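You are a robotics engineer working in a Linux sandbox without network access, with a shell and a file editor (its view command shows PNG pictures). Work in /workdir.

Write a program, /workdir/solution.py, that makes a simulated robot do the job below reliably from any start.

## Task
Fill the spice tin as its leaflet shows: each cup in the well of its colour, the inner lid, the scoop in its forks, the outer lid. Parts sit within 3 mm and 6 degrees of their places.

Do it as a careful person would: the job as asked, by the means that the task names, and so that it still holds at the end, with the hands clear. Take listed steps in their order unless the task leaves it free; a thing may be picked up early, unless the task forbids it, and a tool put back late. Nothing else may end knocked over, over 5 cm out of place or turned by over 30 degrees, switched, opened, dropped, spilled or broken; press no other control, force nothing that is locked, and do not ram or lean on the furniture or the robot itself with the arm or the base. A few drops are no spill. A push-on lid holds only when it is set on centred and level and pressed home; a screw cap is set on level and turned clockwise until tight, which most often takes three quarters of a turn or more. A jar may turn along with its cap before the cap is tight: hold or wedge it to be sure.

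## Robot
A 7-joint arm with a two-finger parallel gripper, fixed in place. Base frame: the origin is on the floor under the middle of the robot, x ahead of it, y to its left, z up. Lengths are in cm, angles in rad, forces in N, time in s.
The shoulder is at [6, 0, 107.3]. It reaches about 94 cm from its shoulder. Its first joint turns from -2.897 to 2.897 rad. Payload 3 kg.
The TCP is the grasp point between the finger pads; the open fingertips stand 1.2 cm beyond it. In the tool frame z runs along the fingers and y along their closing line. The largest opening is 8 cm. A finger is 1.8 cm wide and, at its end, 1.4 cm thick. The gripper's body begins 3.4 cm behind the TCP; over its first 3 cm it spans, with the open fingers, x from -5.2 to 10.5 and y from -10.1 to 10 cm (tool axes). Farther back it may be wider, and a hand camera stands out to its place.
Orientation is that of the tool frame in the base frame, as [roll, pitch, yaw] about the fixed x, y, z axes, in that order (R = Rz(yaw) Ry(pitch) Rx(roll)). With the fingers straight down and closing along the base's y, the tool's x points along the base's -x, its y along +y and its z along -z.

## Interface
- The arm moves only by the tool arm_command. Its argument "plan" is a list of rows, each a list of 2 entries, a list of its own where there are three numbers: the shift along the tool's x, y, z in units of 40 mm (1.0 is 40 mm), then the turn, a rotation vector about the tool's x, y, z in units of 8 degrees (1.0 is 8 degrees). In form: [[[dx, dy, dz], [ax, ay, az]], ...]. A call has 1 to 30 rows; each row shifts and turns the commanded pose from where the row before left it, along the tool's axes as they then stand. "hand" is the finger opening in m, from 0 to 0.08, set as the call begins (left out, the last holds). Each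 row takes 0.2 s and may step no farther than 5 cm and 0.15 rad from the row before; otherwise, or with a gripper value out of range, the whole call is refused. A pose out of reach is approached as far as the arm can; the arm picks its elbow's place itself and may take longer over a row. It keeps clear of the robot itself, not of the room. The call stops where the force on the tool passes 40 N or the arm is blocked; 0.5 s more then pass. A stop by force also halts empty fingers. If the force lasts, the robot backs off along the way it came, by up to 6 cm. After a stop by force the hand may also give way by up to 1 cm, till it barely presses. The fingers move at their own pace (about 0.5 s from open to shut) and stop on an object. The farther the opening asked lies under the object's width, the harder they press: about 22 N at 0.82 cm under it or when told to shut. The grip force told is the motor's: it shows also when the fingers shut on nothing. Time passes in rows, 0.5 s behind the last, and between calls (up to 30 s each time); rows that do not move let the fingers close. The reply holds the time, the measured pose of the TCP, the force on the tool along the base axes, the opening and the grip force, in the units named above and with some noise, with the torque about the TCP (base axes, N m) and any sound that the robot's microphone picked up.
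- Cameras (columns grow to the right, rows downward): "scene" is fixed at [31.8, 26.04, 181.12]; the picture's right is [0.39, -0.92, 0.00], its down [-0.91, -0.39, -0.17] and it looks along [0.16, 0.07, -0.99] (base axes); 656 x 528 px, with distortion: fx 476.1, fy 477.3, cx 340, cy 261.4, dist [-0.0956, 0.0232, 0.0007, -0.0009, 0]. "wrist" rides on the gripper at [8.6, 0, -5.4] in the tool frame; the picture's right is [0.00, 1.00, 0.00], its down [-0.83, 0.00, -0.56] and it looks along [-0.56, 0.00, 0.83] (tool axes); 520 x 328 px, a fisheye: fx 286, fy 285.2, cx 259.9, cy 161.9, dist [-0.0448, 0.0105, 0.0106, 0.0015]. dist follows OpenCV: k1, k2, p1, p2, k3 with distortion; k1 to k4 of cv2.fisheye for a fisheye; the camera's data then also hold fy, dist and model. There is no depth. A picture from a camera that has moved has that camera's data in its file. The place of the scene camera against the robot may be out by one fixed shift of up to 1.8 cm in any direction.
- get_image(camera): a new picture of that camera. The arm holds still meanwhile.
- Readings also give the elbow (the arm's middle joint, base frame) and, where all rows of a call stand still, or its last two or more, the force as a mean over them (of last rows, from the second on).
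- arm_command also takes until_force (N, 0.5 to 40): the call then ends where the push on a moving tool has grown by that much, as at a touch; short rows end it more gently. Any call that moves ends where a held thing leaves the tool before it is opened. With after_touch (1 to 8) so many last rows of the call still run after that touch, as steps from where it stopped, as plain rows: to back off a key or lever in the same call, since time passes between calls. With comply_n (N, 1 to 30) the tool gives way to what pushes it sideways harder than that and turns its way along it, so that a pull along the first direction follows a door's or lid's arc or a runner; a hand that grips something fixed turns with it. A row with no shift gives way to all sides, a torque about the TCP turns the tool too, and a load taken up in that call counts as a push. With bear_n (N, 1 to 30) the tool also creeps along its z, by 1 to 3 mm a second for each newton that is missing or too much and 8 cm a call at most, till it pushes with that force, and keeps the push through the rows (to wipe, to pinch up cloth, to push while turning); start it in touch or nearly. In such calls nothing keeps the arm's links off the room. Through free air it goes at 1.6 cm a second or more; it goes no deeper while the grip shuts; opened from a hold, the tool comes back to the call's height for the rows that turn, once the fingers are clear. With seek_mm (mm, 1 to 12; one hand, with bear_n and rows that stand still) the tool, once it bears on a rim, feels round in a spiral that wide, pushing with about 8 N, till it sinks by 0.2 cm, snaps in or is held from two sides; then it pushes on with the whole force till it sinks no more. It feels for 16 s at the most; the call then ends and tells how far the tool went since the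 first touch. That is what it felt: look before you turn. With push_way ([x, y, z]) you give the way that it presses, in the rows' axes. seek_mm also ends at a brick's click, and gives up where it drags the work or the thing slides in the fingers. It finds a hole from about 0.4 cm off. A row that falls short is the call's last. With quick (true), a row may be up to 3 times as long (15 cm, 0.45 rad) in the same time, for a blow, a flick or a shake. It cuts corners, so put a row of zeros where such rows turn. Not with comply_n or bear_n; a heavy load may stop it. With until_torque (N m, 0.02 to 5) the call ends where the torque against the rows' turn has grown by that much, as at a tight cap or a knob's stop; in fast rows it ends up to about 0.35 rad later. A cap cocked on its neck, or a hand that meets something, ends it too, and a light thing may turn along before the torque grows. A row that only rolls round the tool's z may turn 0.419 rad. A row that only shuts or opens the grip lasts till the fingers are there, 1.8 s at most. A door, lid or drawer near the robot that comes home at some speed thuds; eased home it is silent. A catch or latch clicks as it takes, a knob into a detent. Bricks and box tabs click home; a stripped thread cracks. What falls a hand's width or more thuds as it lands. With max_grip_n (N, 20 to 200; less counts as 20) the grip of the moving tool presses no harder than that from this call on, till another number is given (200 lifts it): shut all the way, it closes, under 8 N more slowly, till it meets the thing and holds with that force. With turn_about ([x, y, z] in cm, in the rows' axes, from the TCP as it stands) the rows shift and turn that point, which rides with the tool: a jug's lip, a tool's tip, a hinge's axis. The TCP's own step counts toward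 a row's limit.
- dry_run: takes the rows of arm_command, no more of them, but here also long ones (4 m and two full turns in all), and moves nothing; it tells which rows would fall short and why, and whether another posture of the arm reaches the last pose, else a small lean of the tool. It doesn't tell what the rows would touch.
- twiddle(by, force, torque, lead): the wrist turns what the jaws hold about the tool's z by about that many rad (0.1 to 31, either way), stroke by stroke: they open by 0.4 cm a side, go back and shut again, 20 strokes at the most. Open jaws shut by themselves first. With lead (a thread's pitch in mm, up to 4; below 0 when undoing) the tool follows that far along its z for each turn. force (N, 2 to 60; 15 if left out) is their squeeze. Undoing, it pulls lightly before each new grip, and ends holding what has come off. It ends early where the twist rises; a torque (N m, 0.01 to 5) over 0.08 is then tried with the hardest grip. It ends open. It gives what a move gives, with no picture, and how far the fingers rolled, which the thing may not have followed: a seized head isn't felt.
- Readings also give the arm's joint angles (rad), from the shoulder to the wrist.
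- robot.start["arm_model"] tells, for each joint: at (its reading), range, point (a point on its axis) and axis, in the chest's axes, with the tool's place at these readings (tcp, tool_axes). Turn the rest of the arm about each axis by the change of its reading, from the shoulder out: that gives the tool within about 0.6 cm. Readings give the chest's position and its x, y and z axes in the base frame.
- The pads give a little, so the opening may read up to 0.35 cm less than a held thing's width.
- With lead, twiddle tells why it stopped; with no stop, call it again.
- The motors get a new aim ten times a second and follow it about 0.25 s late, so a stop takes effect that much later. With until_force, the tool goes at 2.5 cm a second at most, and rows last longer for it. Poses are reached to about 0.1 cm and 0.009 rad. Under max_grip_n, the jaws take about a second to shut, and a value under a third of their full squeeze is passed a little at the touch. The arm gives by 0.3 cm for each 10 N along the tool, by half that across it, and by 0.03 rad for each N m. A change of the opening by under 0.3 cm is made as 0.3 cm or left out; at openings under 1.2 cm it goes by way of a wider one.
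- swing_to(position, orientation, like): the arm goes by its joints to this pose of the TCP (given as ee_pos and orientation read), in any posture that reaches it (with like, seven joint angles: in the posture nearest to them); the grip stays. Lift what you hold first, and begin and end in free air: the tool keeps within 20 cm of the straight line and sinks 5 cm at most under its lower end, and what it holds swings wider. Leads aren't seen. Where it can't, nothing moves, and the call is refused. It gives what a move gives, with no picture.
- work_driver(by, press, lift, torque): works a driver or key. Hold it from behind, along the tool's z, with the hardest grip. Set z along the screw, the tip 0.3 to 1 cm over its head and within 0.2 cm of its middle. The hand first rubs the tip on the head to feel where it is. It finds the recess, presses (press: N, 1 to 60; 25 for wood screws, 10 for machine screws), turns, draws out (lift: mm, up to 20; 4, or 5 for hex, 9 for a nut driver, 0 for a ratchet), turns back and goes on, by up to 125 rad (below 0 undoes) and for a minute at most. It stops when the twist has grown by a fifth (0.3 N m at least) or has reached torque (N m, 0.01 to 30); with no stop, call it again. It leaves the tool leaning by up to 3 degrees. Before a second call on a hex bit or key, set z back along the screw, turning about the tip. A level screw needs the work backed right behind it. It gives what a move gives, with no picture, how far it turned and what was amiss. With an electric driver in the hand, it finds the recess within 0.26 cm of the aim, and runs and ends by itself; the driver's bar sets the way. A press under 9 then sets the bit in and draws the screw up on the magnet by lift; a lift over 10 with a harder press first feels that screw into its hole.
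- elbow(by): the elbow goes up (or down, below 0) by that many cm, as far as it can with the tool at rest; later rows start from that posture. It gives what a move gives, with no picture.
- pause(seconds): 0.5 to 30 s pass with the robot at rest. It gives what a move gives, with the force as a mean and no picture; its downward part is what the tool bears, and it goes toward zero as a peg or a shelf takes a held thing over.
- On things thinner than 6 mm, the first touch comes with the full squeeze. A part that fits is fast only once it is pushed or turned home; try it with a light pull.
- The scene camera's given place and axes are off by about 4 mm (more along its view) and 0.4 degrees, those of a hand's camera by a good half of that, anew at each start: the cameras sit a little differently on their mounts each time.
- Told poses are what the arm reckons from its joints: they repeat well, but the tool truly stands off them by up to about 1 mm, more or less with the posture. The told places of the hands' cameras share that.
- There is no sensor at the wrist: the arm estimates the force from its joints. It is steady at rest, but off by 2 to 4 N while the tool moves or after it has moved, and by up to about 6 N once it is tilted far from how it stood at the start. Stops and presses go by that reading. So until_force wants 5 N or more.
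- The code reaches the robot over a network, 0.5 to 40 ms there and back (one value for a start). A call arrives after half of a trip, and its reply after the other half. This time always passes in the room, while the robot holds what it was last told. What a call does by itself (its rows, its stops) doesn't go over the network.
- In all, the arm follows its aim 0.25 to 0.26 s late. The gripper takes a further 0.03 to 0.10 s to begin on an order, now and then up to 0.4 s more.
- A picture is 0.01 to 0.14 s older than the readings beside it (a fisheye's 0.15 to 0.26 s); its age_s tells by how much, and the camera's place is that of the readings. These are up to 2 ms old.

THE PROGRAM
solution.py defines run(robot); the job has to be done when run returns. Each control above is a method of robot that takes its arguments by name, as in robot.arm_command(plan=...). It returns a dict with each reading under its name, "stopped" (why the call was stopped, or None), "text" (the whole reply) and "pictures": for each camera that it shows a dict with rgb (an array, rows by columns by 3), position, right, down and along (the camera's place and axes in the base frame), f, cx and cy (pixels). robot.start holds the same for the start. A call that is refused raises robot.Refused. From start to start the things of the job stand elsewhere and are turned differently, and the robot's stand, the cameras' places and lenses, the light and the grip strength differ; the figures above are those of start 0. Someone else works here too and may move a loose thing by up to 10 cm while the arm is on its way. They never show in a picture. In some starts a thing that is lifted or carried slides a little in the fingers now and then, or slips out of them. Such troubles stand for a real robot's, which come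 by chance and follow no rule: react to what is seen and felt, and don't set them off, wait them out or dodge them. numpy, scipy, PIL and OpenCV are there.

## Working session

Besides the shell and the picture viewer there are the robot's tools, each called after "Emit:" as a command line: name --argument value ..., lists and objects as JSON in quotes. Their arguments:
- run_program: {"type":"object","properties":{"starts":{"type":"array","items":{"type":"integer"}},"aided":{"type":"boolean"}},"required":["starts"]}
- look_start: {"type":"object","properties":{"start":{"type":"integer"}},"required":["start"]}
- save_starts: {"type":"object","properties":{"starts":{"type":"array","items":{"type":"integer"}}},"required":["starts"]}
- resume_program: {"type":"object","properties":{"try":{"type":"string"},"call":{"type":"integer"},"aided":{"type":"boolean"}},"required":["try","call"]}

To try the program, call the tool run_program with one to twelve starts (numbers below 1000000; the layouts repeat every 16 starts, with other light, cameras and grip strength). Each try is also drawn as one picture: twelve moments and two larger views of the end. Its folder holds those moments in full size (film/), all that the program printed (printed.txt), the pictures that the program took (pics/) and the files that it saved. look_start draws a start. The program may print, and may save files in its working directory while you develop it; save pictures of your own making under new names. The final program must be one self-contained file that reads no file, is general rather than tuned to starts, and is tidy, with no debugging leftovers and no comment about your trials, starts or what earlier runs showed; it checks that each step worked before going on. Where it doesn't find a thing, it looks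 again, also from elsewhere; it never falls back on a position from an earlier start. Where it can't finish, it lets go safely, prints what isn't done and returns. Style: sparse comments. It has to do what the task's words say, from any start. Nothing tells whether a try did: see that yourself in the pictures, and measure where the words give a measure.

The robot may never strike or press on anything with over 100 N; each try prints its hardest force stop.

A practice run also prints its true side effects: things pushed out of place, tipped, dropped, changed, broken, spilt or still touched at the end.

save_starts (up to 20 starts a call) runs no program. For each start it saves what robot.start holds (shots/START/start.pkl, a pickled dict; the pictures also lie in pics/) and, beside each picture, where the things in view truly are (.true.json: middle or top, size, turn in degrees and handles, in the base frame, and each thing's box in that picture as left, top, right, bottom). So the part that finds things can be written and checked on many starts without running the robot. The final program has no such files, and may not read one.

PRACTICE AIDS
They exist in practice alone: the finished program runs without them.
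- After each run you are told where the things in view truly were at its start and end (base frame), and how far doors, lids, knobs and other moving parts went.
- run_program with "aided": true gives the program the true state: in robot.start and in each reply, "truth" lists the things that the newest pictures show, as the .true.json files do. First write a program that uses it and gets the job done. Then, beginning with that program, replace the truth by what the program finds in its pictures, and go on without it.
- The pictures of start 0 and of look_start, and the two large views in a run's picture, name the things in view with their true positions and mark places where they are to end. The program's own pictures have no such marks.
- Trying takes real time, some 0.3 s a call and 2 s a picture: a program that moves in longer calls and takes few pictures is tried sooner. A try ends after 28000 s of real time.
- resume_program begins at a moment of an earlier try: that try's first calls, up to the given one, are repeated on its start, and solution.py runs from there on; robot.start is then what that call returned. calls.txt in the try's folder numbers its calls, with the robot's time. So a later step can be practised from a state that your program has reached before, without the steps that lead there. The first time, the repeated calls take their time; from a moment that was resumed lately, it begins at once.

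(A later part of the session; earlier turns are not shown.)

```bash
cd /workdir/dev && cat p2*.py p3*.py
```

```text
# ---------------------------------------------------------------- camera

Fit = namedtuple("Fit", "pose score")


def finger_drums(gap):
    parts = [(0.5, 0.8, -1.0, 0.88, 2.3), (-0.5, 0.8, -1.0, 0.88, 2.3), (0, 1.8, -3.4, 1.7, 2.7), (0, 3.2, -4.4, 2.1, 2.5)]
    return [Drum(shift(x, side * (gap / 2 + out), z), radius, height)
            for side in (-1, 1) for x, out, z, radius, height in parts]


def hidden(points, eye, drums, skin=0.07):
    """Which points the drums hide from the eye; a point in a drum's skin is not hidden by that alone."""
    inward = inverse(np.array([drum.pose for drum in drums]))
    radius, height, hollow = np.array([drum[1:] for drum in drums]).T[..., None]
    start = inward[:, :3, :3] @ points.T + inward[:, :3, 3:]
    way = inward[:, :3, :3] @ (eye - points).T + 1e-9
    square = (way[:, :2] ** 2).sum(1)
    nearest = -(start[:, :2] * way[:, :2]).sum(1) / square
    chord = nearest ** 2 - ((start[:, :2] ** 2).sum(1) - (radius - skin * (1 - hollow)) ** 2) / square
    enters, leaves = nearest - np.sqrt(np.abs(chord)), nearest + np.sqrt(np.abs(chord))
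    foot, top = -start[:, 2] / way[:, 2], (height - skin - start[:, 2]) / way[:, 2]
    low, high = np.maximum(np.minimum(foot, top), 0), np.minimum(np.maximum(foot, top), 1)
    through_wall = (low < enters) & (enters < high) | (low < leaves) & (leaves < high)
    through_body = np.maximum(low, enters) < np.minimum(high, leaves)
    return ((chord > 0) & np.where(hollow, through_wall, through_body)).any(0)


class View:
    """One picture of the hand camera. mount is the camera's error of place and turn; blockers hide parts of it."""

    def __init__(self, picture, mount, blockers):
        self.image = cv2.GaussianBlur(np.asarray(picture["rgb"], np.float32), (0, 0), 0.7)
        axes = np.column_stack([picture["right"], picture["down"], picture["along"]])
        self.told = shift(*picture["position"]) @ turn(Rotation.from_matrix(axes).as_rotvec())
        self.focal = np.array([picture["f"], picture["fy"]])
        self.middle = np.array([picture["cx"], picture["cy"]])
        self.lens = [*picture["dist"][::-1], 1.0]
        self.blockers = blockers
        self.remount(mount)

    def remount(self, mount):
        self.mount = mount
        self.pose = moved(self.told, mount)
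        self.eye = self.pose[:3, 3]

    def project(self, points):
        local = (points - self.eye) @ self.pose[:3, :3]
        off = np.hypot(local[..., 0], local[..., 1]) + 1e-9
        angle = np.arctan2(off, local[..., 2])
        scale = angle * np.polyval(self.lens, angle ** 2) / off
        return local[..., :2] * scale[..., None] * self.focal + self.middle

    def colours(self, pixels):
        return cv2.remap(self.image, pixels.astype(np.float32), None, cv2.INTER_LINEAR, borderMode=cv2.BORDER_REPLICATE)

    def sees(self, points, drums=()):
        pixels = self.project(points)
        seen = ((pixels > 3) & (pixels < np.array(self.image.shape[1::-1]) - 4)).all(-1)
        seen[seen] = ~hidden(points[seen], self.eye, [*self.blockers, *drums])
        return seen

    def outline(self, shape, pose):
        """The visible edge points of a shape, with their directions."""
        points, ways, sides, bulges = edges_at(pose, shape.edges)
        points = points + bulges * unit(np.cross(ways, self.eye - points))
        seen = self.sees(points, placed(pose, shape.drums)) & ((sides * (self.eye - points)).sum(1) >= 0)
        return points[seen], ways[seen]

    def match(self, points, ways, reach):
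        """Seeks an edge across each point: its offset in pixels, its clearness, and the pixels per cm of shift."""
        near = self.project(points[:, None] + 0.01 * np.vstack([[0, 0, 0], np.eye(3)]))
        pixels, rates = near[:, 0], (near[:, 1:] - near[:, :1]) / 0.01
        along = unit(np.einsum("ni,nij->nj", ways, rates))
        across = along[:, ::-1] * [-1, 1]
        steps = np.arange(-reach - 1, reach + 1.01, 0.25)
        cut = pixels[:, None] + across[:, None] * steps[:, None]
        before, behind = self.colours(cut - along[:, None]), self.colours(cut + along[:, None])
        profile = (before + behind) / 2
        slope = np.linalg.norm(profile[:, 4:] - profile[:, :-4], axis=2)
        askew = np.linalg.norm(behind - before, axis=2)[:, 3:-3] / 2
        left, middle, right = slope[:, :-2], slope[:, 1:-1], slope[:, 2:]
        clear = (middle >= left) * (middle > right) * middle ** 2 / (middle ** 2 + 4 * askew ** 2 + 9)
        offsets = steps[3:-3] + 0.125 * np.clip((right - left) / (np.abs(2 * middle - left - right) + 1e-6), -1, 1)
        best = np.arange(len(points)), (clear * np.sqrt(middle) * np.exp(-0.5 * (offsets / reach) ** 2)).argmax(1)
        return offsets[best], clear[best], np.einsum("nij,nj->ni", rates, across)


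def fit(shape, guess, views, spread, start=None, reaches=(6, 4, 3, 2, 1.5), calibrate=False):
    """Fits the pose to the pictures' edges; spread tells how far it may be off the guess, in its own axes."""
    stiffness = 1 / np.array([*spread, *[0.3] * 3, *[0.008] * 3]) ** 2
    free = 12 if calibrate else 6
    pose, score = guess if start is None else start, 0.0
    for reach in reaches:
        found = []
        for view in views:
            points, ways = view.outline(shape, pose)
            if len(points):
                offsets, clear, rates = view.match(points, ways, reach)
                slopes = [sign * part @ frame[:3, :3] for sign, frame in [(1, pose), (-1, view.pose)]
                          for part in (rates, np.cross(points - frame[:3, 3], rates))]
                found.append(np.column_stack([offsets, clear, *slopes]))
        if sum(map(len, found)) < 0.12 * len(shape.edges):
            return Fit(guess, 0.0)
        found = np.vstack(found)
        offsets, clear, slopes = found[:, 0], found[:, 1], found[:, 2:2 + free]
        pull = (stiffness * [*step_to(guess, pose), *views[0].mount])[:free]
        step = np.zeros(free)
        for _ in range(8):
            weights = clear / (1 + ((offsets - slopes @ step) / (0.3 * reach)) ** 2)
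            step = np.linalg.solve(slopes.T * weights @ slopes + np.diag(stiffness[:free]),
                                   slopes.T @ (weights * offsets) - pull)
        pose = moved(pose, step[:6])
        for view in views if calibrate else []:
            view.remount(view.mount + step[6:])
        score = np.mean(clear * np.exp(-0.5 * ((offsets - slopes @ step) / 0.7) ** 2))
    return Fit(pose, score)


def polish(shape, guess, views, spread, scatter):
    """The best of many fits from scattered starts; one alone may catch on the wrong edges."""
    chance = np.random.default_rng(0)
    best = fit(shape, guess, views, spread)
    for size, count in [(1.0, 20), (0.5, 10), (0.25, 6)]:
        starts = [moved(best.pose, size * chance.normal(size=6) * scatter) for _ in range(count)]
        fits = [fit(shape, guess, views, spread, start, (5, 3, 2, 2, 1.5)) for start in starts]
        best = max([best] + fits, key=lambda found: found.score)
    return best


# ---------------------------------------------------------------- finding

@lru_cache(32)
def circles(view, radii, height):
    """Middles of level circles of these radii at this height, each with the share of it that shows as an edge."""
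    cell, extent = min(0.09 + 0.03 * radii[0], 0.25), 10 + 1.1 * (view.eye[2] - height)
    span = np.arange(-extent, extent, cell)
    grid = np.dstack([*np.meshgrid(view.eye[0] + span, view.eye[1] + span), np.full([len(span)] * 2, height)])
    plan = view.colours(view.project(grid))
    seen = cv2.erode(view.sees(grid).astype(np.float32), None)
    dx, dy = (cv2.Sobel(plan, -1, *order, scale=0.125) for order in [(1, 0), (0, 1)])
    weight = seen / ((dx * dx + dy * dy).sum(2) + 6)
    fields = (dx * dx - dy * dy).sum(2) * weight, (2 * dx * dy).sum(2) * weight
    reach = int(max(radii) / cell) + 3
    y, x = np.mgrid[-reach:reach + 1, -reach:reach + 1]
    band = sum(np.exp(-0.5 * (np.hypot(x, y) - radius / cell) ** 2) for radius in radii)
    band /= band.sum()
    double = 2 * np.arctan2(y, x)
    total, shown = (sum(cv2.filter2D(image, -1, kernel, borderType=cv2.BORDER_CONSTANT) for image, kernel in pairs)
                    for pairs in [zip(fields, (band * np.cos(double), band * np.sin(double))), [(seen, band)]])
    share = total / np.maximum(shown, 0.8)
    peaks = (share == cv2.dilate(share, np.ones((15, 15)))) & (share > 0.3)
    return list(zip(share[peaks], grid[peaks]))


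def off_colour(shape, poses, views):
    """For each pose, how far the patches are from their colours; about 0.4 tells one spice from the next."""
    spots, wanted = (np.array(column) for column in zip(*shape.patches))
    points = np.array([apply(pose, spots) for pose in poses])
    misses = []
    for view in views:
        seen = np.array([view.sees(some, placed(pose, shape.drums)) for some, pose in zip(points, poses)])
        colours = view.colours(view.project(points).reshape(len(poses), -1, 2)).reshape(points.shape)
        red, green, blue = np.moveaxis(np.log((colours + 8) / (wanted[:, None] + 8)), -1, 0)
        miss = np.linalg.norm([red - green, blue - green, 0.1 * (red + green + blue)], axis=0)
        misses.append(np.ma.array(miss, mask=~seen))
    return np.ma.median(np.ma.median(np.ma.concatenate(misses, 2), 2), 1).filled(np.inf)


def facing(views, point):
    """The two views that look most steeply down on the point."""
    seeing = [view for view in views if view.sees(point[None])[0]]
    return sorted(seeing, key=lambda view: -unit(view.eye - point)[2])[:2]


def spot(shape, views, levels):
    """Likely poses of a part in the pictures, with its origin at one of these heights; the likeliest first."""
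    marks = [mark for view, level in product(views, levels) for mark in circles(view, shape.radii, level + shape.rise)]
    tried, ranked = [], []
    for _, point in sorted(marks, key=lambda mark: -mark[0])[:120]:
        near = facing(views, point)
        if not near or any(np.linalg.norm(point - other) < 0.7 for other in tried):
            continue
        tried.append(point)
        origin = shift(*point - shape.rise * Z)
        guesses = [origin @ turn(2 * np.pi * i / shape.turns * Z) for i in range(shape.turns)]
        misses = off_colour(shape, guesses, near[:1])
        fits = [fit(shape, guesses[i], near, shape.spread) for i in np.argsort(misses)[:3] if misses[i] < 0.36]
        ranked += [(score - 0.7 * off_colour(shape, [pose], near)[0], pose) for pose, score in fits]
    poses = []
    for merit, pose in sorted(ranked, key=lambda entry: -entry[0]):
        if merit > 0.2 and all(apart(pose, other) > 2 for other in poses):
            poses.append(pose)
    return poses


def confirm(shape, guess, views):
    """The part's exact pose, or None if the pictures don't bear the guess out."""
    scatter = np.array(shape.spread) * [0.1, 0.1, 0.3, 1, 1, 0.1]
    pose, score = polish(shape, guess, views, shape.spread, scatter)
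    each = [fit(shape, pose, [view], [1e-3] * 6, reaches=(1.5,)).score for view in views]
    return pose if score > 0.47 and min(each) > 0.36 and off_colour(shape, [pose], views)[0] < 0.3 else None
```

```bash
cd /workdir/dev && cat p4*.py p5*.py
```

```text
# ---------------------------------------------------------------- arm

SHOULDER = np.array([6.0, 0.0, 107.3])
WRIST_BACK, WRIST_SIDE = 20.7, 8.8
STRETCH = (23.5, 71.6)
TWIST = (-124 * DEG, 222 * DEG)
FINGERS_DOWN = turn(np.pi * Y)
CAMERA_PLACE, CAMERA_PITCH = np.array([8.6, 0.0, -5.4]), 34 * DEG


def tool_pose(point, heading, lean=0.0):
    """The camera looks toward heading; a positive lean points the fingers that way too."""
    return shift(*point) @ turn(heading * Z) @ turn(-lean * Y) @ FINGERS_DOWN


def bearing(point):
    return np.arctan2(point[..., 1] - SHOULDER[1], point[..., 0] - SHOULDER[0])


def twist_of(tool):
    """The hand's heading against the way from the shoulder to it."""
    return wrap(yaw_of(tool @ FINGERS_DOWN) - bearing(tool[..., :3, 3]), np.mean(TWIST))


def stretch_of(tool):
    """How far the wrist is from the shoulder."""
    x, y, z = np.einsum("...ij,...i->j...", tool[..., :3, :3], SHOULDER - tool[..., :3, 3])
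    return np.hypot(np.hypot(x, y) - WRIST_SIDE, z + WRIST_BACK)


def reachable(tool, spare=0.0):
    stretch, twist = stretch_of(tool), twist_of(tool)
    return (STRETCH[0] <= stretch) & (stretch <= STRETCH[1] - spare) & (TWIST[0] <= twist) & (twist <= TWIST[1])


def view_pose(target, twist, pitch, distance):
    """A reachable pose whose camera aims at target, as near as may be to this pitch from the vertical."""
    heading = bearing(target) + twist
    for angle in sorted(np.arange(0, 62, 2) * DEG, key=lambda a: abs(a - pitch)):
        eye = target - distance * apply(turn(heading * Z), [np.sin(angle), 0, -np.cos(angle)])
        tool = tool_pose(eye, heading, angle - CAMERA_PITCH) @ shift(*-CAMERA_PLACE)
        if reachable(tool, spare=1):
            return tool
    raise Trouble("a place is out of sight")


def arc(start, end):
    """The way from start to end round the shoulder, with the wrist turning within its range."""
    def split(tool):
        x, y = tool[:2, 3] - SHOULDER[:2]
        way, twist = bearing(tool[:3, 3]), twist_of(tool)
        slant = step_to(turn((way + twist) * Z), tool @ FINGERS_DOWN)[3:]
        return np.array([np.hypot(x, y), way, tool[2, 3], twist, *slant])

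    first, last = split(start), split(end)

    def at(share):
        radius, way, height, twist, *slant = first + share * (last - first)
        return (shift(*SHOULDER[:2], height) @ turn(way * Z) @ shift(radius) @ turn(twist * Z)
                @ turn(slant) @ FINGERS_DOWN)
    return at


def row(start, end):
    step = step_to(start, end)
    return [(step[:3] / 4).tolist(), (step[3:] / (8 * DEG)).tolist()]


class Arm:
    """Keeps track of the measured pose and of the commanded one (aim), from which the rows count."""

    def __init__(self, robot):
        self.robot = robot
        self.note(robot.start)
        self.aim = self.pose

    def note(self, reply):
        self.pose = shift(*reply["ee_pos"]) @ turn(Rotation.from_euler("xyz", reply["orientation"]).as_rotvec())
        self.gap = reply["finger_gap"]
        self.stopped = reply["stopped"]

    def miss(self, tool):
        return np.linalg.norm(self.pose[:3, 3] - tool[:3, 3])

    def follow(self, path, **options):
        """Runs through the poses; false if the robot stopped on the way."""
        for first in range(0, len(path), 30):
            part = path[first:first + 30]
            self.note(self.robot.arm_command(plan=[row(a, b) for a, b in zip([self.aim] + part, part)], **options))
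            if self.stopped:
                self.aim = self.pose
                return False
            self.aim = part[-1]
        astray = self.miss(self.aim) > 0.4 or np.linalg.norm(step_to(self.aim, self.pose)[3:]) > 1.5 * DEG
        self.aim = self.pose if astray else between(self.aim, self.pose, 0.3)
        return True

    def move(self, tool, pace=3.5):
        """A smooth move through free air."""
        way = arc(self.aim, tool)
        probe = [way(share) for share in np.linspace(0, 1, 11)]
        steps = [step_to(a, b) for a, b in zip(probe, probe[1:])]
        length = 10 * max(max(np.linalg.norm(step[:3]) / pace, np.linalg.norm(step[3:]) / 0.14) for step in steps)
        count = int(1.5 * length) + 1
        path = [way(3 * s * s - 2 * s ** 3) for s in np.arange(1, count + 1) / count]
        if not self.follow(path + [tool] * 3):
            raise Trouble(f"a move was stopped ({self.stopped})")
        if self.miss(tool) > 0.6:
            raise Trouble("a move fell short")

    def settle(self, tool):
        """Moves there and works off the joints' stiction."""
        for _ in range(3):
            self.move(tool)
            if apart(self.pose, tool) < 0.06:
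                break

    def feel(self, tool, force):
        """A straight, slow move that ends at a touch; true if there was one."""
        count = int(np.linalg.norm(tool[:3, 3] - self.aim[:3, 3]) / 0.4) + 1
        return not self.follow([between(self.aim, tool, (i + 1) / count) for i in range(count)], until_force=force)

    def at_height(self, z):
        return shift(z=z - self.aim[2, 3]) @ self.aim

    def fingers(self, gap):
        self.follow([self.aim] * 3, hand=float(np.clip(gap, 0, 8)) / 100)


# ---------------------------------------------------------------- grasps

# width, opening, release: finger gaps when holding, taking and letting go
# bites: where on the part the pads' middles may close, the best first
# spins: how many ways round the hand may stand to the part
# play: how far the part may sit off its planned pose in the fingers
# foot: how far the part reaches below its origin
# depth: how far it sinks into its place
# proud: how high over its place it may stand to be let go
# wrong_way: the cost of setting the part down turned otherwise than its place
Grip = namedtuple("Grip", "width opening release bites spins play foot depth proud wrong_way")
CUP_GRIP = Grip(4.55, 6.0, 5.0, [(x, 0, z) for z in (-1.4, -1.0, -0.6) for x in (0, -0.33, 0.33)], 24,
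                play=(0.3, 0.04, 0.5, 0.005, 0.15, 1e-3), foot=CUP_HEIGHT, depth=1.0, proud=0.45, wrong_way=0)
GRIPS = {**dict.fromkeys(CUPS, CUP_GRIP),
         "inner lid": Grip(2.0, 3.6, 3.0, [(0, 0, 1.65), (0, 0, 1.85)], 24,
                           play=(0.1, 0.1, 0.3, 0.03, 0.03, 0.1), foot=0, depth=0.6, proud=0.3, wrong_way=12),
         "scoop": Grip(1.1, 2.6, 2.0, [(-3.51, 0, 0.2)], 2,
                       play=(0.3, 0.04, 0.3, 0.01, 0.12, 0.01), foot=0.55, depth=0.7, proud=0.3, wrong_way=np.inf),
         "outer lid": Grip(2.75, 4.4, 3.8, [(0, 0, 4.7), (0, 0, 4.95)], 24,
                           play=(0.15, 0.04, 0.3, 0.005, 0.05, 1e-3), foot=0, depth=1.6, proud=1.0, wrong_way=0)}
PAD_MIDDLE, FINGERTIP = 0.6, 1.2
CARRY_HEIGHT = 82.5


def hand_points(gap):
    """Points on the fingers and under the hand's body, each with the room it should have."""
    fingers = [[x, side * (gap / 2 + share * max(1.4, 1.05 + 0.52 * up)), FINGERTIP - up, 0.5]
               for x, side, share, up in product((-0.9, 0.9), (-1, 1), (0, 0.5, 1), (0, 0.7, 1.2, 2, 2.8))]
    body = [[x, y, -3.4, 1.5] for x, y in product(np.linspace(-5.2, 10.5, 6), np.linspace(-10, 10, 7))]
    return np.hsplit(np.array(fingers + body), [3])


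def awkwardness(tools, gap, drums):
    """The cost of each tool pose: infinite if out of reach or in collision."""
    hand, room = hand_points(gap)
    points = hand @ np.swapaxes(tools[..., :3, :3], -1, -2) + tools[..., None, :3, 3]
    lowest = points[..., room[:, 0] > 1, 2].min(-1)
    possible = reachable(tools) & reachable(shift(z=8) @ tools) & (lowest > BOARD + 1)
    cost = ((twist_of(tools) / (110 * DEG)) ** 2 + 0.25 * np.maximum(82 - lowest, 0)
            + 0.3 * np.maximum(stretch_of(tools) - STRETCH[1] + 4, 0))
    middle = tools[..., :3, 3].reshape(-1, 3).mean(0)
    for drum in drums:
        if apart(drum.pose, shift(*middle)) < drum.radius + 18:
            local = apply(inverse(drum.pose), points)
            out = np.hypot(local[..., 0], local[..., 1]) - drum.radius
            distance = np.maximum(np.abs(out) - 0.12 if drum.hollow else out, local[..., 2] - drum.height)
            shortage = np.maximum(1 - distance / room[:, 0], 0).max(-1)
            cost += 3 * shortage ** 2
            possible &= shortage < 1.25
    return np.where(possible, cost, np.inf)


def spins(grip):
    return np.array([turn(2 * np.pi * i / grip.spins * Z) for i in range(grip.spins)])


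def plan_grasp(name, pose, target, drums, whim):
    """The part's pose, turned to suit the hand if it is round, and the tool's pose on it; whim varies the choice."""
    grip, own = GRIPS[name], SHAPES[name].drums
    options = list(product(range(len(grip.bites)), np.arange(-44, 45, 4) * DEG))
    grasps = np.array([shift(*grip.bites[i]) @ turn(pitch * Y) @ FINGERS_DOWN @ shift(z=-PAD_MIDDLE)
                       for i, pitch in options])
    hub = shift(*grip.bites[0][:2])
    ways = hub @ spins(grip) @ inverse(hub)
    grasps = ways @ grasps[:, None]
    take = awkwardness(pose @ grasps, grip.opening, drums + placed(pose, own))
    leave = awkwardness(target @ grasps, grip.release, drums + placed(target, own))
    leave = np.minimum(leave, leave.min(1, keepdims=True) + grip.wrong_way)
    taste = [(grip.bites[i][2] - grip.bites[0][2]) * 1.2 + abs(grip.bites[i][0] - grip.bites[0][0]) + 3 * abs(pitch)
             for i, pitch in options]
    cost = take + leave + np.array(taste)[:, None] + whim * np.random.default_rng().random(take.shape)
    option, spin = np.unravel_index(cost.argmin(), cost.shape)
    if np.isinf(cost[option, spin]):
        raise Trouble(f"no way to grip the {name}")
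    return pose @ ways[spin] if grip.wrong_way == 0 else pose, pose @ grasps[option, spin]


def plan_turn(name, hold, target, drums):
    """The turn on its place with which the held part can best be set down."""
    grip = GRIPS[name]
    ways = spins(grip)
    cost = awkwardness(target @ ways @ inverse(hold), grip.release, drums)
    cost[1:] += grip.wrong_way
    if np.isinf(cost.min()):
        raise Trouble(f"no room to set the {name} down")
    return ways[cost.argmin()]
```

```bash
cd /workdir/dev && cat p6*.py; cat build.sh; cat dbg_rec.py
```

```text
# ---------------------------------------------------------------- the job

SEATS = {**{name: well @ shift(z=CUP_HEIGHT) for name, well in WELLS.items()},
         "inner lid": shift(z=4.3), "scoop": shift(2.21, FORKS_Y, 1.55), "outer lid": shift(z=3.5)}
LIDS = ("inner lid", "outer lid")
SWEEP = [(40, 36, 112, 12), (13, 36, 112, 12), (-13, 36, 112, 12), (-40, 36, 112, 12),
         (-30, 52, 110, 25), (0, 52, 110, 25), (30, 52, 110, 25)]
CLEAR_HEIGHT = 89.0
Load = namedtuple("Load", "name hold source")


class Job:
    def __init__(self, robot):
        self.robot, self.arm = robot, Arm(robot)
        self.mount = np.zeros(6)
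        self.places = {}
        self.seated = {}
        self.views = []
        self.surveys = 0
        self.load = None

    def shape(self, name):
        return tin(self.seated) if name == "tin" else SHAPES[name]

    def tin_pose(self):
        return levelled(self.places["tin"][0])

    def target(self, name):
        base = self.tin_pose() @ self.seated["inner lid"] if name == "scoop" else self.tin_pose()
        return base @ SEATS[name]

    def obstacles(self, name):
        return [drum for other, poses in self.places.items() if poses and other != name
                for drum in placed(poses[0], self.shape(other).drums)]

    # ------------------------------------------------------------ looking

    def look(self):
        picture = self.robot.get_image(camera="wrist")["pictures"]["wrist"]
        return View(picture, self.mount, placed(self.arm.pose, finger_drums(self.arm.gap)))

    def look_at(self, pose, twist, distance, pitch=28):
        self.arm.move(view_pose(pose[:3, 3], twist * DEG, pitch * DEG, distance))
        return self.look()

    def survey(self):
        """Sweeps over the counter where the scene camera points, and notes likely places of what is left to do."""
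        scene = self.robot.start["pictures"]["scene"]
        aimed = scene["position"] + scene["along"] * (BOARD - scene["position"][2]) / scene["along"][2]
        aside = (0, 12, -12)[self.surveys % 3]
        self.surveys += 1
        views = []
        for way, radius, height, pitch in SWEEP:
            heading = bearing(aimed) + (way + aside) * DEG
            eye = apply(shift(*SHOULDER[:2]) @ turn(heading * Z), [radius, 0, height])
            self.arm.move(tool_pose(eye, heading, pitch * DEG - CAMERA_PITCH) @ shift(*-CAMERA_PLACE))
            views.append(self.look())
        for name in ["tin", *SHAPES]:
            if name not in self.seated:
                shape = self.shape(name)
                self.places[name] = spot(shape, views, [shape.level])[:3] or self.places.get(name, [])

    def inspect(self, name, guess):
        """Looks closely from two sides, and follows the part if it has moved; None if it is not about."""
        shape = self.shape(name)
        levels = [shape.level] + [guess[2, 3]] * int(abs(guess[2, 3] - shape.level) > 1)
        for _ in range(3):
            middle = guess @ shift(z=shape.rise)
            self.views = [self.look_at(middle, twist, 16 + max(shape.radii) * 0.8) for twist in (-35, 35)]
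            poses = (confirm(shape, pose, self.views) for pose in spot(shape, self.views, levels)[:2])
            pose = next((pose for pose in poses if pose is not None), None)
            if pose is not None and apart(pose, guess) < 4:
                return pose
            poses = [pose] if pose is not None else spot(shape, [self.look_at(middle, 0, 32, 20)], levels)
            if not poses:
                return None
            guess = poses[0]
        return None

    def locate(self, name):
        for attempt in range(3):
            if attempt:
                self.survey()
            for guess in self.places[name]:
                pose = self.inspect(name, guess)
                if pose is not None:
                    self.places[name] = [pose]
                    return pose
        raise Trouble(f"the {name} was not found")

    def calibrate(self):
        """Learns how the camera sits on the hand from views all round the tin."""
        shape = self.shape("tin")
        for _ in range(3):
            guess = next(iter(self.places["tin"]), None)
            if guess is not None:
                guess = shift(*guess[:2, 3], COUNTER) @ turn(yaw_of(guess) * Z)
                views = [self.look_at(guess @ shift(z=2.4), *view) for view in [(-80, 21), (10, 25, 15), (100, 21)]]
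                pose, _ = fit(shape, guess, views, (1, 1, 0.05, 0.002, 0.002, 0.1),
                              reaches=(10, 8, 6, 4, 3, 2, 1.5, 1.5), calibrate=True)
                if confirm(shape, pose, views) is not None:
                    self.mount, self.places["tin"] = views[0].mount, [pose]
                    return
            self.survey()
        raise Trouble("the tin was not found")

    def refit_tin(self, views):
        """The tin's pose if it is about where it was, else None."""
        pose, score = fit(self.shape("tin"), self.places["tin"][0], views, (0.3, 0.3, 0.05, 0.003, 0.003, 0.02))
        return pose if score > 0.42 else None

    def look_in_hand(self):
        """Measures how the part sits in the fingers; gives the view, with the part as a blocker."""
        self.check_grip()
        name, hold, _ = self.load
        view, play = self.look(), np.array(GRIPS[name].play)
        pose, score = polish(SHAPES[name], self.arm.pose @ hold, [view], play, play * (play > 0.045))
        if score > 0.3:
            self.load = self.load._replace(hold=inverse(self.arm.pose) @ pose)
        view.blockers += placed(self.arm.pose @ self.load.hold, SHAPES[name].drums)
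        return view

    def follow_tin(self):
        """Brings the tin's place up to date while a part is held over it; false if it has moved far."""
        shape, last = self.shape("tin"), self.places["tin"][0]
        pose = self.refit_tin([self.look_in_hand()])
        if pose is None:
            self.arm.move(shift(z=8) @ self.arm.aim)
            view = self.look_in_hand()
            poses = spot(shape, [view], [shape.level])
            pose = confirm(shape, poses[0], [view]) if poses else None
        if pose is None:
            self.put_back()
            self.locate("tin")
            raise Trouble("the tin had moved")
        self.places["tin"] = [pose]
        return apart(pose, last) < 1

    def peek_past_lid(self):
        """A held lid hides what is under it, so the tin is checked from beside."""
        name, view, shape, last = self.load.name, self.look_in_hand(), self.shape("tin"), self.places["tin"][0]
        beside = shift(*last[:2, 3], CLEAR_HEIGHT - 2) @ turn(bearing(last[:3, 3]) * Z) @ shift(-14)
        tools = [beside @ way @ inverse(self.load.hold) for way in spins(GRIPS[name])]
        self.arm.move(max(tools, key=lambda tool: reachable(tool, spare=1) * (
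            len(view.outline(shape, self.arm.pose @ inverse(tool) @ last)[0]) / (1 + abs(twist_of(tool)) / 20))), pace=2.5)
        pose = self.refit_tin([self.look_in_hand()])
        if pose is None or apart(pose, last) > 0.4:
            self.put_back()
            self.locate("tin")
            raise Trouble("the tin had moved")

    # ------------------------------------------------------------ handling

    def over(self, tool, part, name):
        """The tool's pose with the part lifted clear of all else."""
        return shift(z=max(CARRY_HEIGHT + GRIPS[name].foot - part[2, 3], 3)) @ tool

    def take(self, name, pose, whim):
        grip, shape = GRIPS[name], SHAPES[name]
        if tilt_of(pose) < 5 * DEG and name in CUPS:
            pose = levelled(pose)
        pose, tool = plan_grasp(name, pose, self.target(name), self.obstacles(name), whim)
        grasp = inverse(pose) @ tool
        self.arm.move(self.over(tool, pose, name))
        self.arm.fingers(grip.opening)
        self.arm.move(pose @ shift(z=3.5) @ grasp)
        pose, score = fit(shape, pose, [self.look()], (0.15, 0.15, 0.05, 0.01, 0.01, min(0.02, shape.spread[5])))
        if score < 0.35:
            raise Trouble(f"the {name} has moved")
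        self.arm.move(pose @ shift(z=3) @ grasp)
        if self.arm.feel(pose @ grasp, 8) and self.arm.miss(pose @ grasp) > 0.3:
            raise Trouble(f"the way down to the {name} is blocked")
        self.arm.settle(pose @ grasp)
        self.arm.fingers(0)
        self.load = Load(name, inverse(grasp), pose)
        self.look_in_hand()
        self.arm.move(self.over(self.arm.aim, pose, name), pace=1.5)
        self.check_grip()

    def check_grip(self):
        name, hold, _ = self.load
        if self.arm.gap < 0.5 * GRIPS[name].width:
            self.load = None
            self.places[name] = [shift(*(self.arm.pose @ hold)[:2, 3], SHAPES[name].level)]
            raise Trouble(f"the {name} is not in the fingers")

    def line_up(self):
        """Brings the held part just over its place; gives the pose that it is to end in."""
        name = self.load.name
        for _ in range(3):
            way = plan_turn(name, self.load.hold, self.target(name), self.obstacles(name))
            seat = self.target(name) @ way
            self.arm.move(self.over(seat @ inverse(self.load.hold), seat, name), pace=2.5)
            if name in LIDS or self.follow_tin():
                seat = self.target(name) @ way
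                self.arm.move(shift(z=GRIPS[name].depth + 1.2) @ seat @ inverse(self.load.hold))
                self.look_in_hand()
                return seat
        raise Trouble("the tin keeps moving")

    def lower(self, seat):
        """Lowers the part till it bears; gives how high over the seat it stands."""
        tool, depth = seat @ inverse(self.load.hold), GRIPS[self.load.name].depth
        self.arm.settle(shift(z=depth + 0.6) @ tool)
        for force in (6, 9):
            touched = self.arm.feel(self.arm.at_height(tool[2, 3] - 0.8), force)
            self.check_grip()
            height = self.arm.pose[2, 3] - tool[2, 3]
            if height < 0.25:
                break
        return height if touched else -np.inf

    def let_go(self):
        name, hold, _ = self.load
        self.arm.fingers(GRIPS[name].release)
        self.places[name], self.load = [self.arm.pose @ hold], None
        self.stand_off()

    def stand_off(self):
        self.arm.feel(shift(z=2.5) @ self.arm.aim, 10)
        self.arm.move(self.arm.at_height(max(self.arm.aim[2, 3], CLEAR_HEIGHT)))
        self.arm.fingers(8)

    def deliver(self):
        name = self.load.name
        if name in LIDS:
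            self.peek_past_lid()
        for nudge in [(0, 0), (0, 0), (0.12, 0), (-0.06, 0.1), (-0.06, -0.1)]:
            seat = self.line_up()
            height = self.lower(shift(*nudge) @ seat)
            if -0.6 < height < GRIPS[name].proud:
                return self.let_go()
            self.arm.move(self.over(self.arm.aim, self.arm.pose @ self.load.hold, name), pace=1.5)
            if height < 0:
                break
        raise Trouble(f"the {name} does not go into its place")

    def press_lid(self, force):
        knob = self.places["outer lid"][0] @ shift(z=5.75)
        tool = tool_pose(knob[:3, 3] + FINGERTIP * Z, bearing(knob[:3, 3]))
        self.arm.move(shift(z=4) @ tool)
        self.arm.fingers(0)
        self.arm.settle(shift(z=1) @ tool)
        self.arm.feel(shift(z=-3) @ tool, force)
        self.arm.follow([self.arm.aim] * 3)
        self.stand_off()

    def put_back(self):
        name, hold, source = self.load
        self.arm.move(self.over(self.arm.aim, self.arm.pose @ hold, name))
        self.arm.move(self.over(source @ inverse(hold), source, name), pace=2.5)
        self.look_in_hand()
        self.lower(source)
        self.let_go()

    def in_place(self, name, pose):
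        if name not in LIDS:
            for view in self.views:
                view.blockers += placed(pose, SHAPES[name].drums)
            moved_tin = self.refit_tin(self.views) if apart(pose, self.target(name)) < 2 else None
            if moved_tin is not None:
                self.places["tin"] = [moved_tin]
        error = step_to(self.target(name), pose)
        askew = abs(error[5]) > 4 * DEG and GRIPS[name].wrong_way > 0
        return np.hypot(*error[:2]) < 0.3 and abs(error[2]) < 0.35 and tilt_of(pose) < 5 * DEG and not askew

    def put(self, name):
        for attempt in range(6):
            try:
                pose = self.locate(name)
                if self.in_place(name, pose):
                    seat = inverse(self.tin_pose()) @ (levelled(pose) if name == "inner lid" else self.target(name))
                    self.seated[name] = seat
                    del self.places[name]
                    return
                self.take(name, pose, whim=0.5 * attempt)
                self.deliver()
                if name == "outer lid":
                    self.press_lid(30)
            except Trouble as trouble:
                print(f"Trying again: {trouble}.")
                self.recover()
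        raise Trouble(f"the {name} could not be put in its place")

    def recover(self):
        try:
            if self.load:
                self.check_grip()
                return self.put_back()
        except Trouble as trouble:
            print(f"Also: {trouble}.")
            if self.load:
                self.arm.feel(self.arm.at_height(COUNTER + FINGERTIP), 6)
                return self.let_go()
        self.stand_off()

    def work(self):
        self.arm.fingers(8)
        self.survey()
        self.calibrate()
        middle, *ring_cups = CUPS
        for name in [middle, *ring_cups[::2], *ring_cups[1::2], "inner lid", "scoop", "outer lid"]:
            self.put(name)


def run(robot):
    job = Job(robot)
    try:
        job.work()
    except Trouble as trouble:
        print(f"Stopped: {trouble}. Not done: {', '.join(name for name in SHAPES if name not in job.seated)}.")
#!/bin/bash
cd /workdir/dev
if [ "$1" = final ]; then cat p[0-9]_*.py > ../solution.py; else cat p[0-9]_*.py dbg_rec.py > ../solution.py; fi
python -m py_compile ../solution.py && wc -l ../solution.py


# ---------------------------------------------------------------- development recorder
import pickle as _pickle, time as _time
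np.set_printoptions(precision=2, suppress=True, linewidth=220)
_ALIAS = {"tin": "round spice tin", "scoop": "wooden spice scoop"}


class _Rec:
    def __init__(self, robot):
        self._r = robot
        self.start = robot.start
        self.Refused = robot.Refused
        self.log = [("start", {}, robot.start)]
        self.truth = {t["name"]: t for t in robot.start.get("truth", [])}
        self.pics = 0
        self.notes = []

    def __getattr__(self, name):
        f = getattr(self._r, name)
        def call(**kw):
            r = f(**kw)
            self.log.append((name, kw, r))
            self.pics += name == "get_image"
            for t in r.get("truth", []):
                self.truth[t["name"]] = t
            snd = [l for l in r.get("text", "").splitlines() if any(w in l for w in ("sound", "heard", "click", "thud", "stopped")) and "as much as was asked" not in l]
            if snd: _say("SOUND", snd)
            return r
        return call

    def save(self):
        _pickle.dump(self.log, open("log.pkl", "wb"))
        _pickle.dump(self.notes, open("notes.pkl", "wb"))


_R = None
_out = []
def _say(*a):
    _out.append(f"[{len(_R.log) - 1} p{_R.pics}] " + " ".join(str(x) for x in a))
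def _err(name, pose):
    t = _R.truth.get(_ALIAS.get(name, name))
    if t is None or "size" not in t: return f"at {pose[:3, 3]} tilt {tilt_of(pose) / DEG:.1f}"
    c = apply(pose, [0, 0, -1.8] if name in CUPS else [-2.21, 0, 0] if name == "scoop" else [0, 0, t["size"][2] / 2])
    yaw = "" if name in CUPS or name == "outer lid" else f" dyaw {wrap(yaw_of(pose) - t['yaw'] * DEG) / DEG:.1f}"
    return f"true {t['centre']} err {c - t['centre']} tilt {tilt_of(pose) / DEG:.1f}/{t['tilt']}{yaw}"
def _wrap(owner, name, report):
    f = owner[name] if isinstance(owner, dict) else getattr(owner, name)
    def g(*a, **k):
        try:
            r = f(*a, **k)
        except Trouble as e:
            _say("TROUBLE in", name, e)
            raise
        report(r, *a, **k)
        return r
    owner.__setitem__(name, g) if isinstance(owner, dict) else setattr(owner, name, g)
_last = {}
_wrap(globals(), "polish", lambda r, *a, **k: _last.update(polish=r.score))
_wrap(globals(), "fit", lambda r, *a, **k: _last.update(fit=r.score))
def _hold(j):
    h = inverse(j.load.hold)
    return f"tool in part {h[:3, 3]} rot {step_to(FINGERS_DOWN, h)[3:] / DEG}"
_wrap(Job, "survey", lambda r, j: _say("survey", {n[:4]: len(p) for n, p in j.places.items()}))
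_wrap(Job, "calibrate", lambda r, j: _say("mount", j.mount[:3], j.mount[3:] / DEG, _err("tin", j.places["tin"][0]), f"score {_last['polish']:.2f}"))
_wrap(Job, "inspect", lambda r, j, n, g: _R.notes.append(("inspect", _R.pics, n, g if r is None else r, j.mount)) or _say("inspect", n, "NONE" if r is None else _err(n, r), f"score {_last['polish']:.2f}"))
_wrap(globals(), "plan_grasp", lambda r, n, *a: _say("  grasp", n, (inverse(r[0]) @ r[1])[:3, 3], f"lean {180 - tilt_of(r[1]) / DEG:.0f} twist {twist_of(r[1]) / DEG:.0f} stretch {stretch_of(r[1]):.1f}"))
_wrap(Job, "take", lambda r, j, n, *a, **k: _say("  took", n, f"gap {j.arm.gap:.2f} last look {_last['fit']:.2f}"))
def _inhand(r, j):
    _R.notes.append(("hand", _R.pics, j.load.name, j.arm.pose @ j.load.hold, j.mount))
    _say("  hand", _hold(j), f"score {_last['polish']:.2f} gap {j.arm.gap:.2f}", _err(j.load.name, j.arm.pose @ j.load.hold))
_wrap(Job, "look_in_hand", _inhand)
def _tin(r, j, v):
    _R.notes.append(("tin", _R.pics, dict(j.seated), j.places["tin"][0] if r is None else r, j.mount))
    _say("  tin", "NONE" if r is None else _err("tin", r), f"score {_last['fit']:.2f}")
_wrap(Job, "refit_tin", _tin)
_wrap(Job, "press_lid", lambda r, j, f: _say("  press", [(l[2]["ee_pos"][2], l[2]["ft_force"]) for l in _R.log[-6:-3]]))
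_wrap(Job, "lower", lambda r, j, s: _say("  lower", f"height {r:.2f} twist {twist_of(j.arm.pose) / DEG:.0f} stretch {stretch_of(j.arm.pose):.1f} off", ((j.arm.pose @ j.load.hold)[:2, 3] - s[:2, 3]), "F", _R.log[-1][2].get("ft_force")))
_wrap(Job, "in_place", lambda r, j, n, p: apart(p, j.target(n)) < 3 and _say("  in place", r, step_to(j.target(n), p)[:3], step_to(j.target(n), p)[3:] / DEG))
_run = run


def run(robot):
    global _R
    _R = _Rec(robot)
    try:
        _run(_R)
    finally:
        _R.save()
        open("debug.txt", "w").write("\n".join(_out) + "\n")
        print("cpu", round(_time.process_time(), 1), "pics", _R.pics, "calls", len(_R.log))
```

View /workdir/start0/pics/000_scene.png

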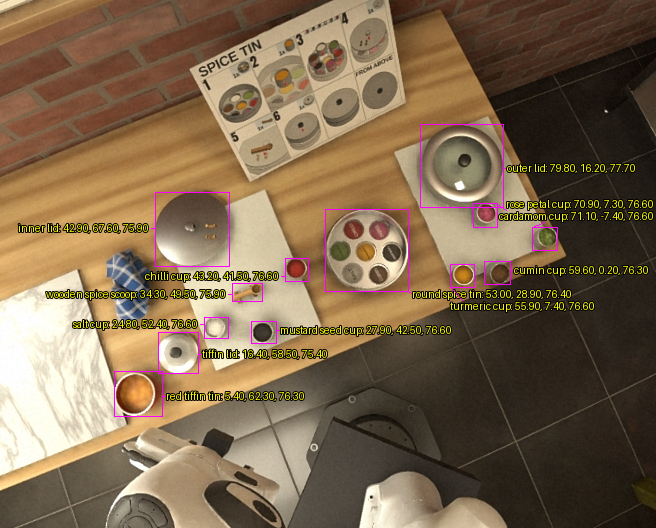

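```bash
cd /workdir/dev && cat t12.py t26.py lib.py hv.py pv.py show.py; ls ../runs; ls ../runs/010_start0 | head -20
```

```text
from lib import *
import time
M = pickle.load(open("/tmp/mounts.pkl", "rb"))
from multiprocessing import Pool
def one(r):
    st, sh = load(r); out = []
    P = {}
    for n, k in KINDS.items():
        S = [s for s in sh if s["tag"] == n][-2:]
        t = S[-1]["truth"][n]; V = [mkview(s, M[r]) for s in S]
        c = spot(k, V, [k.level]); p = confirm(k, c[0], V) if c else None
        if not c: out.append(f"{n} NOT SPOTTED")
        if p is None: out.append(f"{n} NOT CONFIRMED"); continue
        if abs(tilt_of(p) / DEG - t["tilt"]) > 3 or (k.turns > 1 and abs(wrap(yaw_of(p) - t["yaw"] * DEG)) > 2 * DEG): out.append(f"{n} tilt {tilt_of(p) / DEG:.1f} {t['tilt']} yaw {wrap(yaw_of(p) - t['yaw'] * DEG) / DEG:.1f}")
        P[{"round spice tin": "tin", "wooden spice scoop": "scoop"}.get(n, n)] = p
    class R: start = {**st}
    j = Job(R); j.places = {n: [p] for n, p in P.items()}
    middle, *rc = CUPS
    for n in [middle, *rc[::2], *rc[1::2], "inner lid", "scoop", "outer lid"]:
        if n not in P: continue
        pose = P[n]
        if n in CUPS and tilt_of(pose) < 5 * DEG: pose = levelled(pose)
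        try:
            p2, tool = plan_grasp(n, pose, j.target(n), j.obstacles(n), 0)
            hold = inverse(tool) @ p2
            w = plan_turn(n, hold, j.target(n), j.obstacles(n)); t2 = j.target(n) @ w @ inverse(hold)
            g = inverse(hold)
            out.append(f"{n[:5]} {g[0,3]:.1f},{g[2,3]:.1f} p{180 - tilt_of(g) / DEG:.0f} t{twist_of(tool) / DEG:.0f}>{twist_of(t2) / DEG:.0f}" + (" WRONGWAY" if GRIPS[n].wrong_way and abs(yaw_of(w)) > 0.01 else ""))
        except Trouble as e: out.append(f"{n} !!! {e}")
        j.seated[n] = inverse(j.tin_pose()) @ j.target(n); del j.places[n]
    return r[-7:] + " " + " | ".join(out)
with Pool(2) as p: print("\n".join(p.map(one, RUNS)))
from hv import *
import sys
from multiprocessing import Pool
M = pickle.load(open("/tmp/mounts.pkl", "rb"))
which=sys.argv[1]
name={'lid':'inner lid','scoop':'scoop'}[which]; tn={'lid':'inner lid','scoop':'wooden spice scoop'}[which]
make={'lid':inner_lid,'scoop':scoop}[which]
G=[]
for r in RUNS:
    st,sh=load(r); S=[s for s in sh if s['tag']==tn][-2:]
    V=[mkview(s,M[r]) for s in S]; k=SHAPES[name]
    g=truepose(S[-1]['truth'][tn]); p=polish(k,g,V,k.spread,np.array(k.spread)*[.1,.1,.3,1,1,.1]).pose
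    G.append((V,p,k.spread))
for run in ('010_start0','010_start6'):
    pics,notes=runviews(run); mount=notes[0][4]; n=0
    for i,(kind,p,nm,pose,_) in enumerate(notes):
        if which=='lid' and kind=='tin' and 'inner lid' in nm and n<3:
            v=mkview(pics[p],mount); v.blockers+=placed(notes[i-1][3],SHAPES['scoop'].drums); n+=1
            v2=mkview(pics[p+1],mount); v2.blockers+=placed(notes[i+1][3],SHAPES['scoop'].drums)
            G.append(([v,v2],pose@nm['inner lid'],(0.2,0.2,0.1,0.005,0.005,0.05)))
        if which=='lid' and kind=='hand' and nm==name: G.append(([mkview(pics[p],mount)],pose,(0.05,0.05,0.1,0.02,0.02,0.05)))
        if which=='scoop' and kind=='inspect' and nm==name and n<4:
            G.append(([mkview(pics[q],mount) for q in (p-1,p,p+1)],pose,(0.2,0.2,0.1,0.02,0.02,0.05))); n+=1
            if p+2 in pics: G.append(([mkview(pics[p+2],mount)],pose,(0.05,0.1,0.05,0.02,0.02,0.05)))
import inspect as _i
P={k:v.default for k,v in _i.signature(make).parameters.items()}
def score(P):
    k=make(**P); 
    if which=='lid': k=k._replace(edges=np.vstack([k.edges[:115][::2],k.edges[115:]]))
    return np.mean([fit(k,p,V,sp,reaches=(2,1.5,1.5)).score for V,p,sp in G])
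best=score(P); print(len(G),best)
with Pool(2) as pool:
  for step in (0.06,0.04,0.03,0.02,0.015):
    for key in P:
        c=[{**P,key:P[key]+d} for d in (-step,step)]; s=pool.map(score,c)
        if max(s)>best: best=max(s); P=c[int(np.argmax(s))]
    print(round(best,4),{k:round(v,3) for k,v in P.items()},flush=True)
import glob as _g, os as _os
for _f in sorted(_g.glob("/workdir/dev/p[0-9]_*.py")):
    exec(compile(open(_f).read(), _f, "exec"))
from data import *
from mont import mont
def tool_of(r): return shift(*r["ee_pos"]) @ turn(Rotation.from_euler("xyz", r["orientation"]).as_rotvec())
def mkview(s, mount):
    v = View(s["pic"], mount, placed(tool_of(s["arm"]), finger_drums(s["arm"]["finger_gap"]))); v.rgb = s["pic"]["rgb"]; return v
def draw(v, shape, pose, scale=3, crop=True, gain=1.0, pad=20):
    im = cv2.resize(np.clip(v.rgb[..., ::-1] * float(gain), 0, 255).astype(np.uint8), None, fx=scale, fy=scale, interpolation=cv2.INTER_CUBIC)
    P, _ = v.outline(shape, pose)
    if not len(P): return im[:10,:10]
    uv = (v.project(P) + 0.5) * scale - 0.5
    for u in uv: cv2.circle(im, tuple(np.round(u * 16).astype(int)), 16, (0, 255, 255), -1, cv2.LINE_AA, 4)
    if crop:
        lo = np.maximum(uv.min(0) - pad, 0).astype(int); hi = (uv.max(0) + pad).astype(int)
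        im = im[lo[1]:hi[1], lo[0]:hi[0]]
    return im
def tinpose(t): return shift(*t["centre"][:2], t["foot_top_z"][0]) @ turn(t["yaw"] * DEG * Z)
KINDS = {"round spice tin": tin({}), **{("wooden spice scoop" if n == "scoop" else n): k for n, k in SHAPES.items()}}
def truepose(t):
    n = t["name"]; yaw = turn(t["yaw"] * DEG * Z)
    if n.endswith("cup"): return shift(*t["centre"]) @ shift(z=1.8)
    if "scoop" in n: return shift(*t["centre"]) @ yaw @ shift(2.21)
    return shift(*t["centre"]) @ shift(z=-t["size"][2] / 2) @ yaw
import sys
from lib import *
def runviews(run):
    log=pickle.load(open(f'/workdir/runs/{run}/log.pkl','rb'))
    out={}; last=log[0][2]; n=0
    for i,(name,kw,r) in enumerate(log):
        if name=='get_image':
            n+=1
            if 'wrist' in r['pictures']: out[n]=dict(i=i,pic=r['pictures']['wrist'],arm=last,truth={t['name']:t for t in r.get('truth',[])})
        elif 'ee_pos' in r: last=r
    return out, pickle.load(open(f'/workdir/runs/{run}/notes.pkl','rb'))
if __name__=='__main__':
    pics,notes=runviews(sys.argv[1])
    want=[int(a) for a in sys.argv[2:]]
    ims=[]
    for kind,p,name,pose,mount in notes:
        if p in want:
            v=mkview(pics[p],mount)
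            ims.append(draw(v,SHAPES[name],pose,scale=3,pad=60))
    mont(ims,'/tmp/m.png') if False else None
    H=max(i.shape[0] for i in ims)
    ims=[np.pad(i,((0,H-i.shape[0]),(0,4),(0,0))) for i in ims]
    rows=[np.hstack(ims[k:k+3]) for k in range(0,len(ims),3)]
    W=max(r.shape[1] for r in rows)
    cv2.imwrite('/tmp/m.png',np.vstack([np.pad(r,((0,4),(0,W-r.shape[1]),(0,0))) for r in rows]))
import sys
from hv import *
# usage: pv.py run scale x0 y0 x1 y1 pics...
pics,notes=runviews(sys.argv[1]); sc=float(sys.argv[2]); x0,y0,x1,y1=map(int,sys.argv[3:7]); ims=[]
for a in sys.argv[7:]:
    p=int(a.rstrip('o')); s=pics[p]
    im=cv2.resize(np.clip(s['pic']['rgb'][...,::-1]*1.25,0,255).astype(np.uint8),None,fx=sc,fy=sc,interpolation=cv2.INTER_CUBIC)
    if a.endswith('o'):
        for kind,q,name,pose,mount in notes:
            if q==p or (kind=='inspect' and q==p+1):
                v=mkview(s,mount); sh=tin(name) if kind=='tin' else tin({}) if name=='tin' else SHAPES[name]
                P,_=v.outline(sh,pose)
                for u in (v.project(P)+0.5)*sc-0.5: cv2.circle(im,tuple(np.round(u*16).astype(int)),16,(255,255,0) if kind=='tin' else (0,255,255),-1,cv2.LINE_AA,4)
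    im=im[int(y0*sc):int(y1*sc),int(x0*sc):int(x1*sc)].copy(); cv2.putText(im,a,(3,14),0,0.5,(0,255,0)); ims.append(im)
cv2.imwrite('/tmp/m.png',mont(ims,max(1,min(len(ims),1600//ims[0].shape[1]))))
import pickle,sys,numpy as np
np.set_printoptions(precision=2,suppress=True,linewidth=200)
run=sys.argv[1]; a=int(sys.argv[2]); b=int(sys.argv[3])
log=pickle.load(open(f'/workdir/runs/{run}/log.pkl','rb'))
names=sys.argv[4:] 
for i in range(a,min(b+1,len(log))):
    n,kw,r=log[i]
    k={x:(len(v) if x=='plan' else v) for x,v in kw.items()}
    if 'time_s' not in r:
        s=f"{i} {n}"
    else: s=f"{i} t{r['time_s']:.1f} {n[:7]} {k} pos {np.array(r['ee_pos'])} F {np.array(r['ft_force'])} gap {r['finger_gap']} gf {r['finger_force']} {r['stopped'] or ''}"
    for t in r.get('truth',[]):
        if any(t['name'].startswith(x) for x in names): s+=f"\n      {t['name']} {t.get('centre')} tilt {t.get('tilt')} yaw {t.get('yaw')}"
    print(s)
002_start4
003_start0
004_start14
005_start14
006_start10
006_start15
006_start4
006_start6
007_start16
007_start17
007_start18
007_start19
007_start21
007_start23
007_start24
007_start25
007_start27
007_start28
007_start29
007_start30
008_start0
009_start6
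010_start0
010_start6
011_start0
012_start0
calls.txt
debug.txt
film
film.png
log.pkl
notes.pkl
pics
printed.txt
solution.py
```

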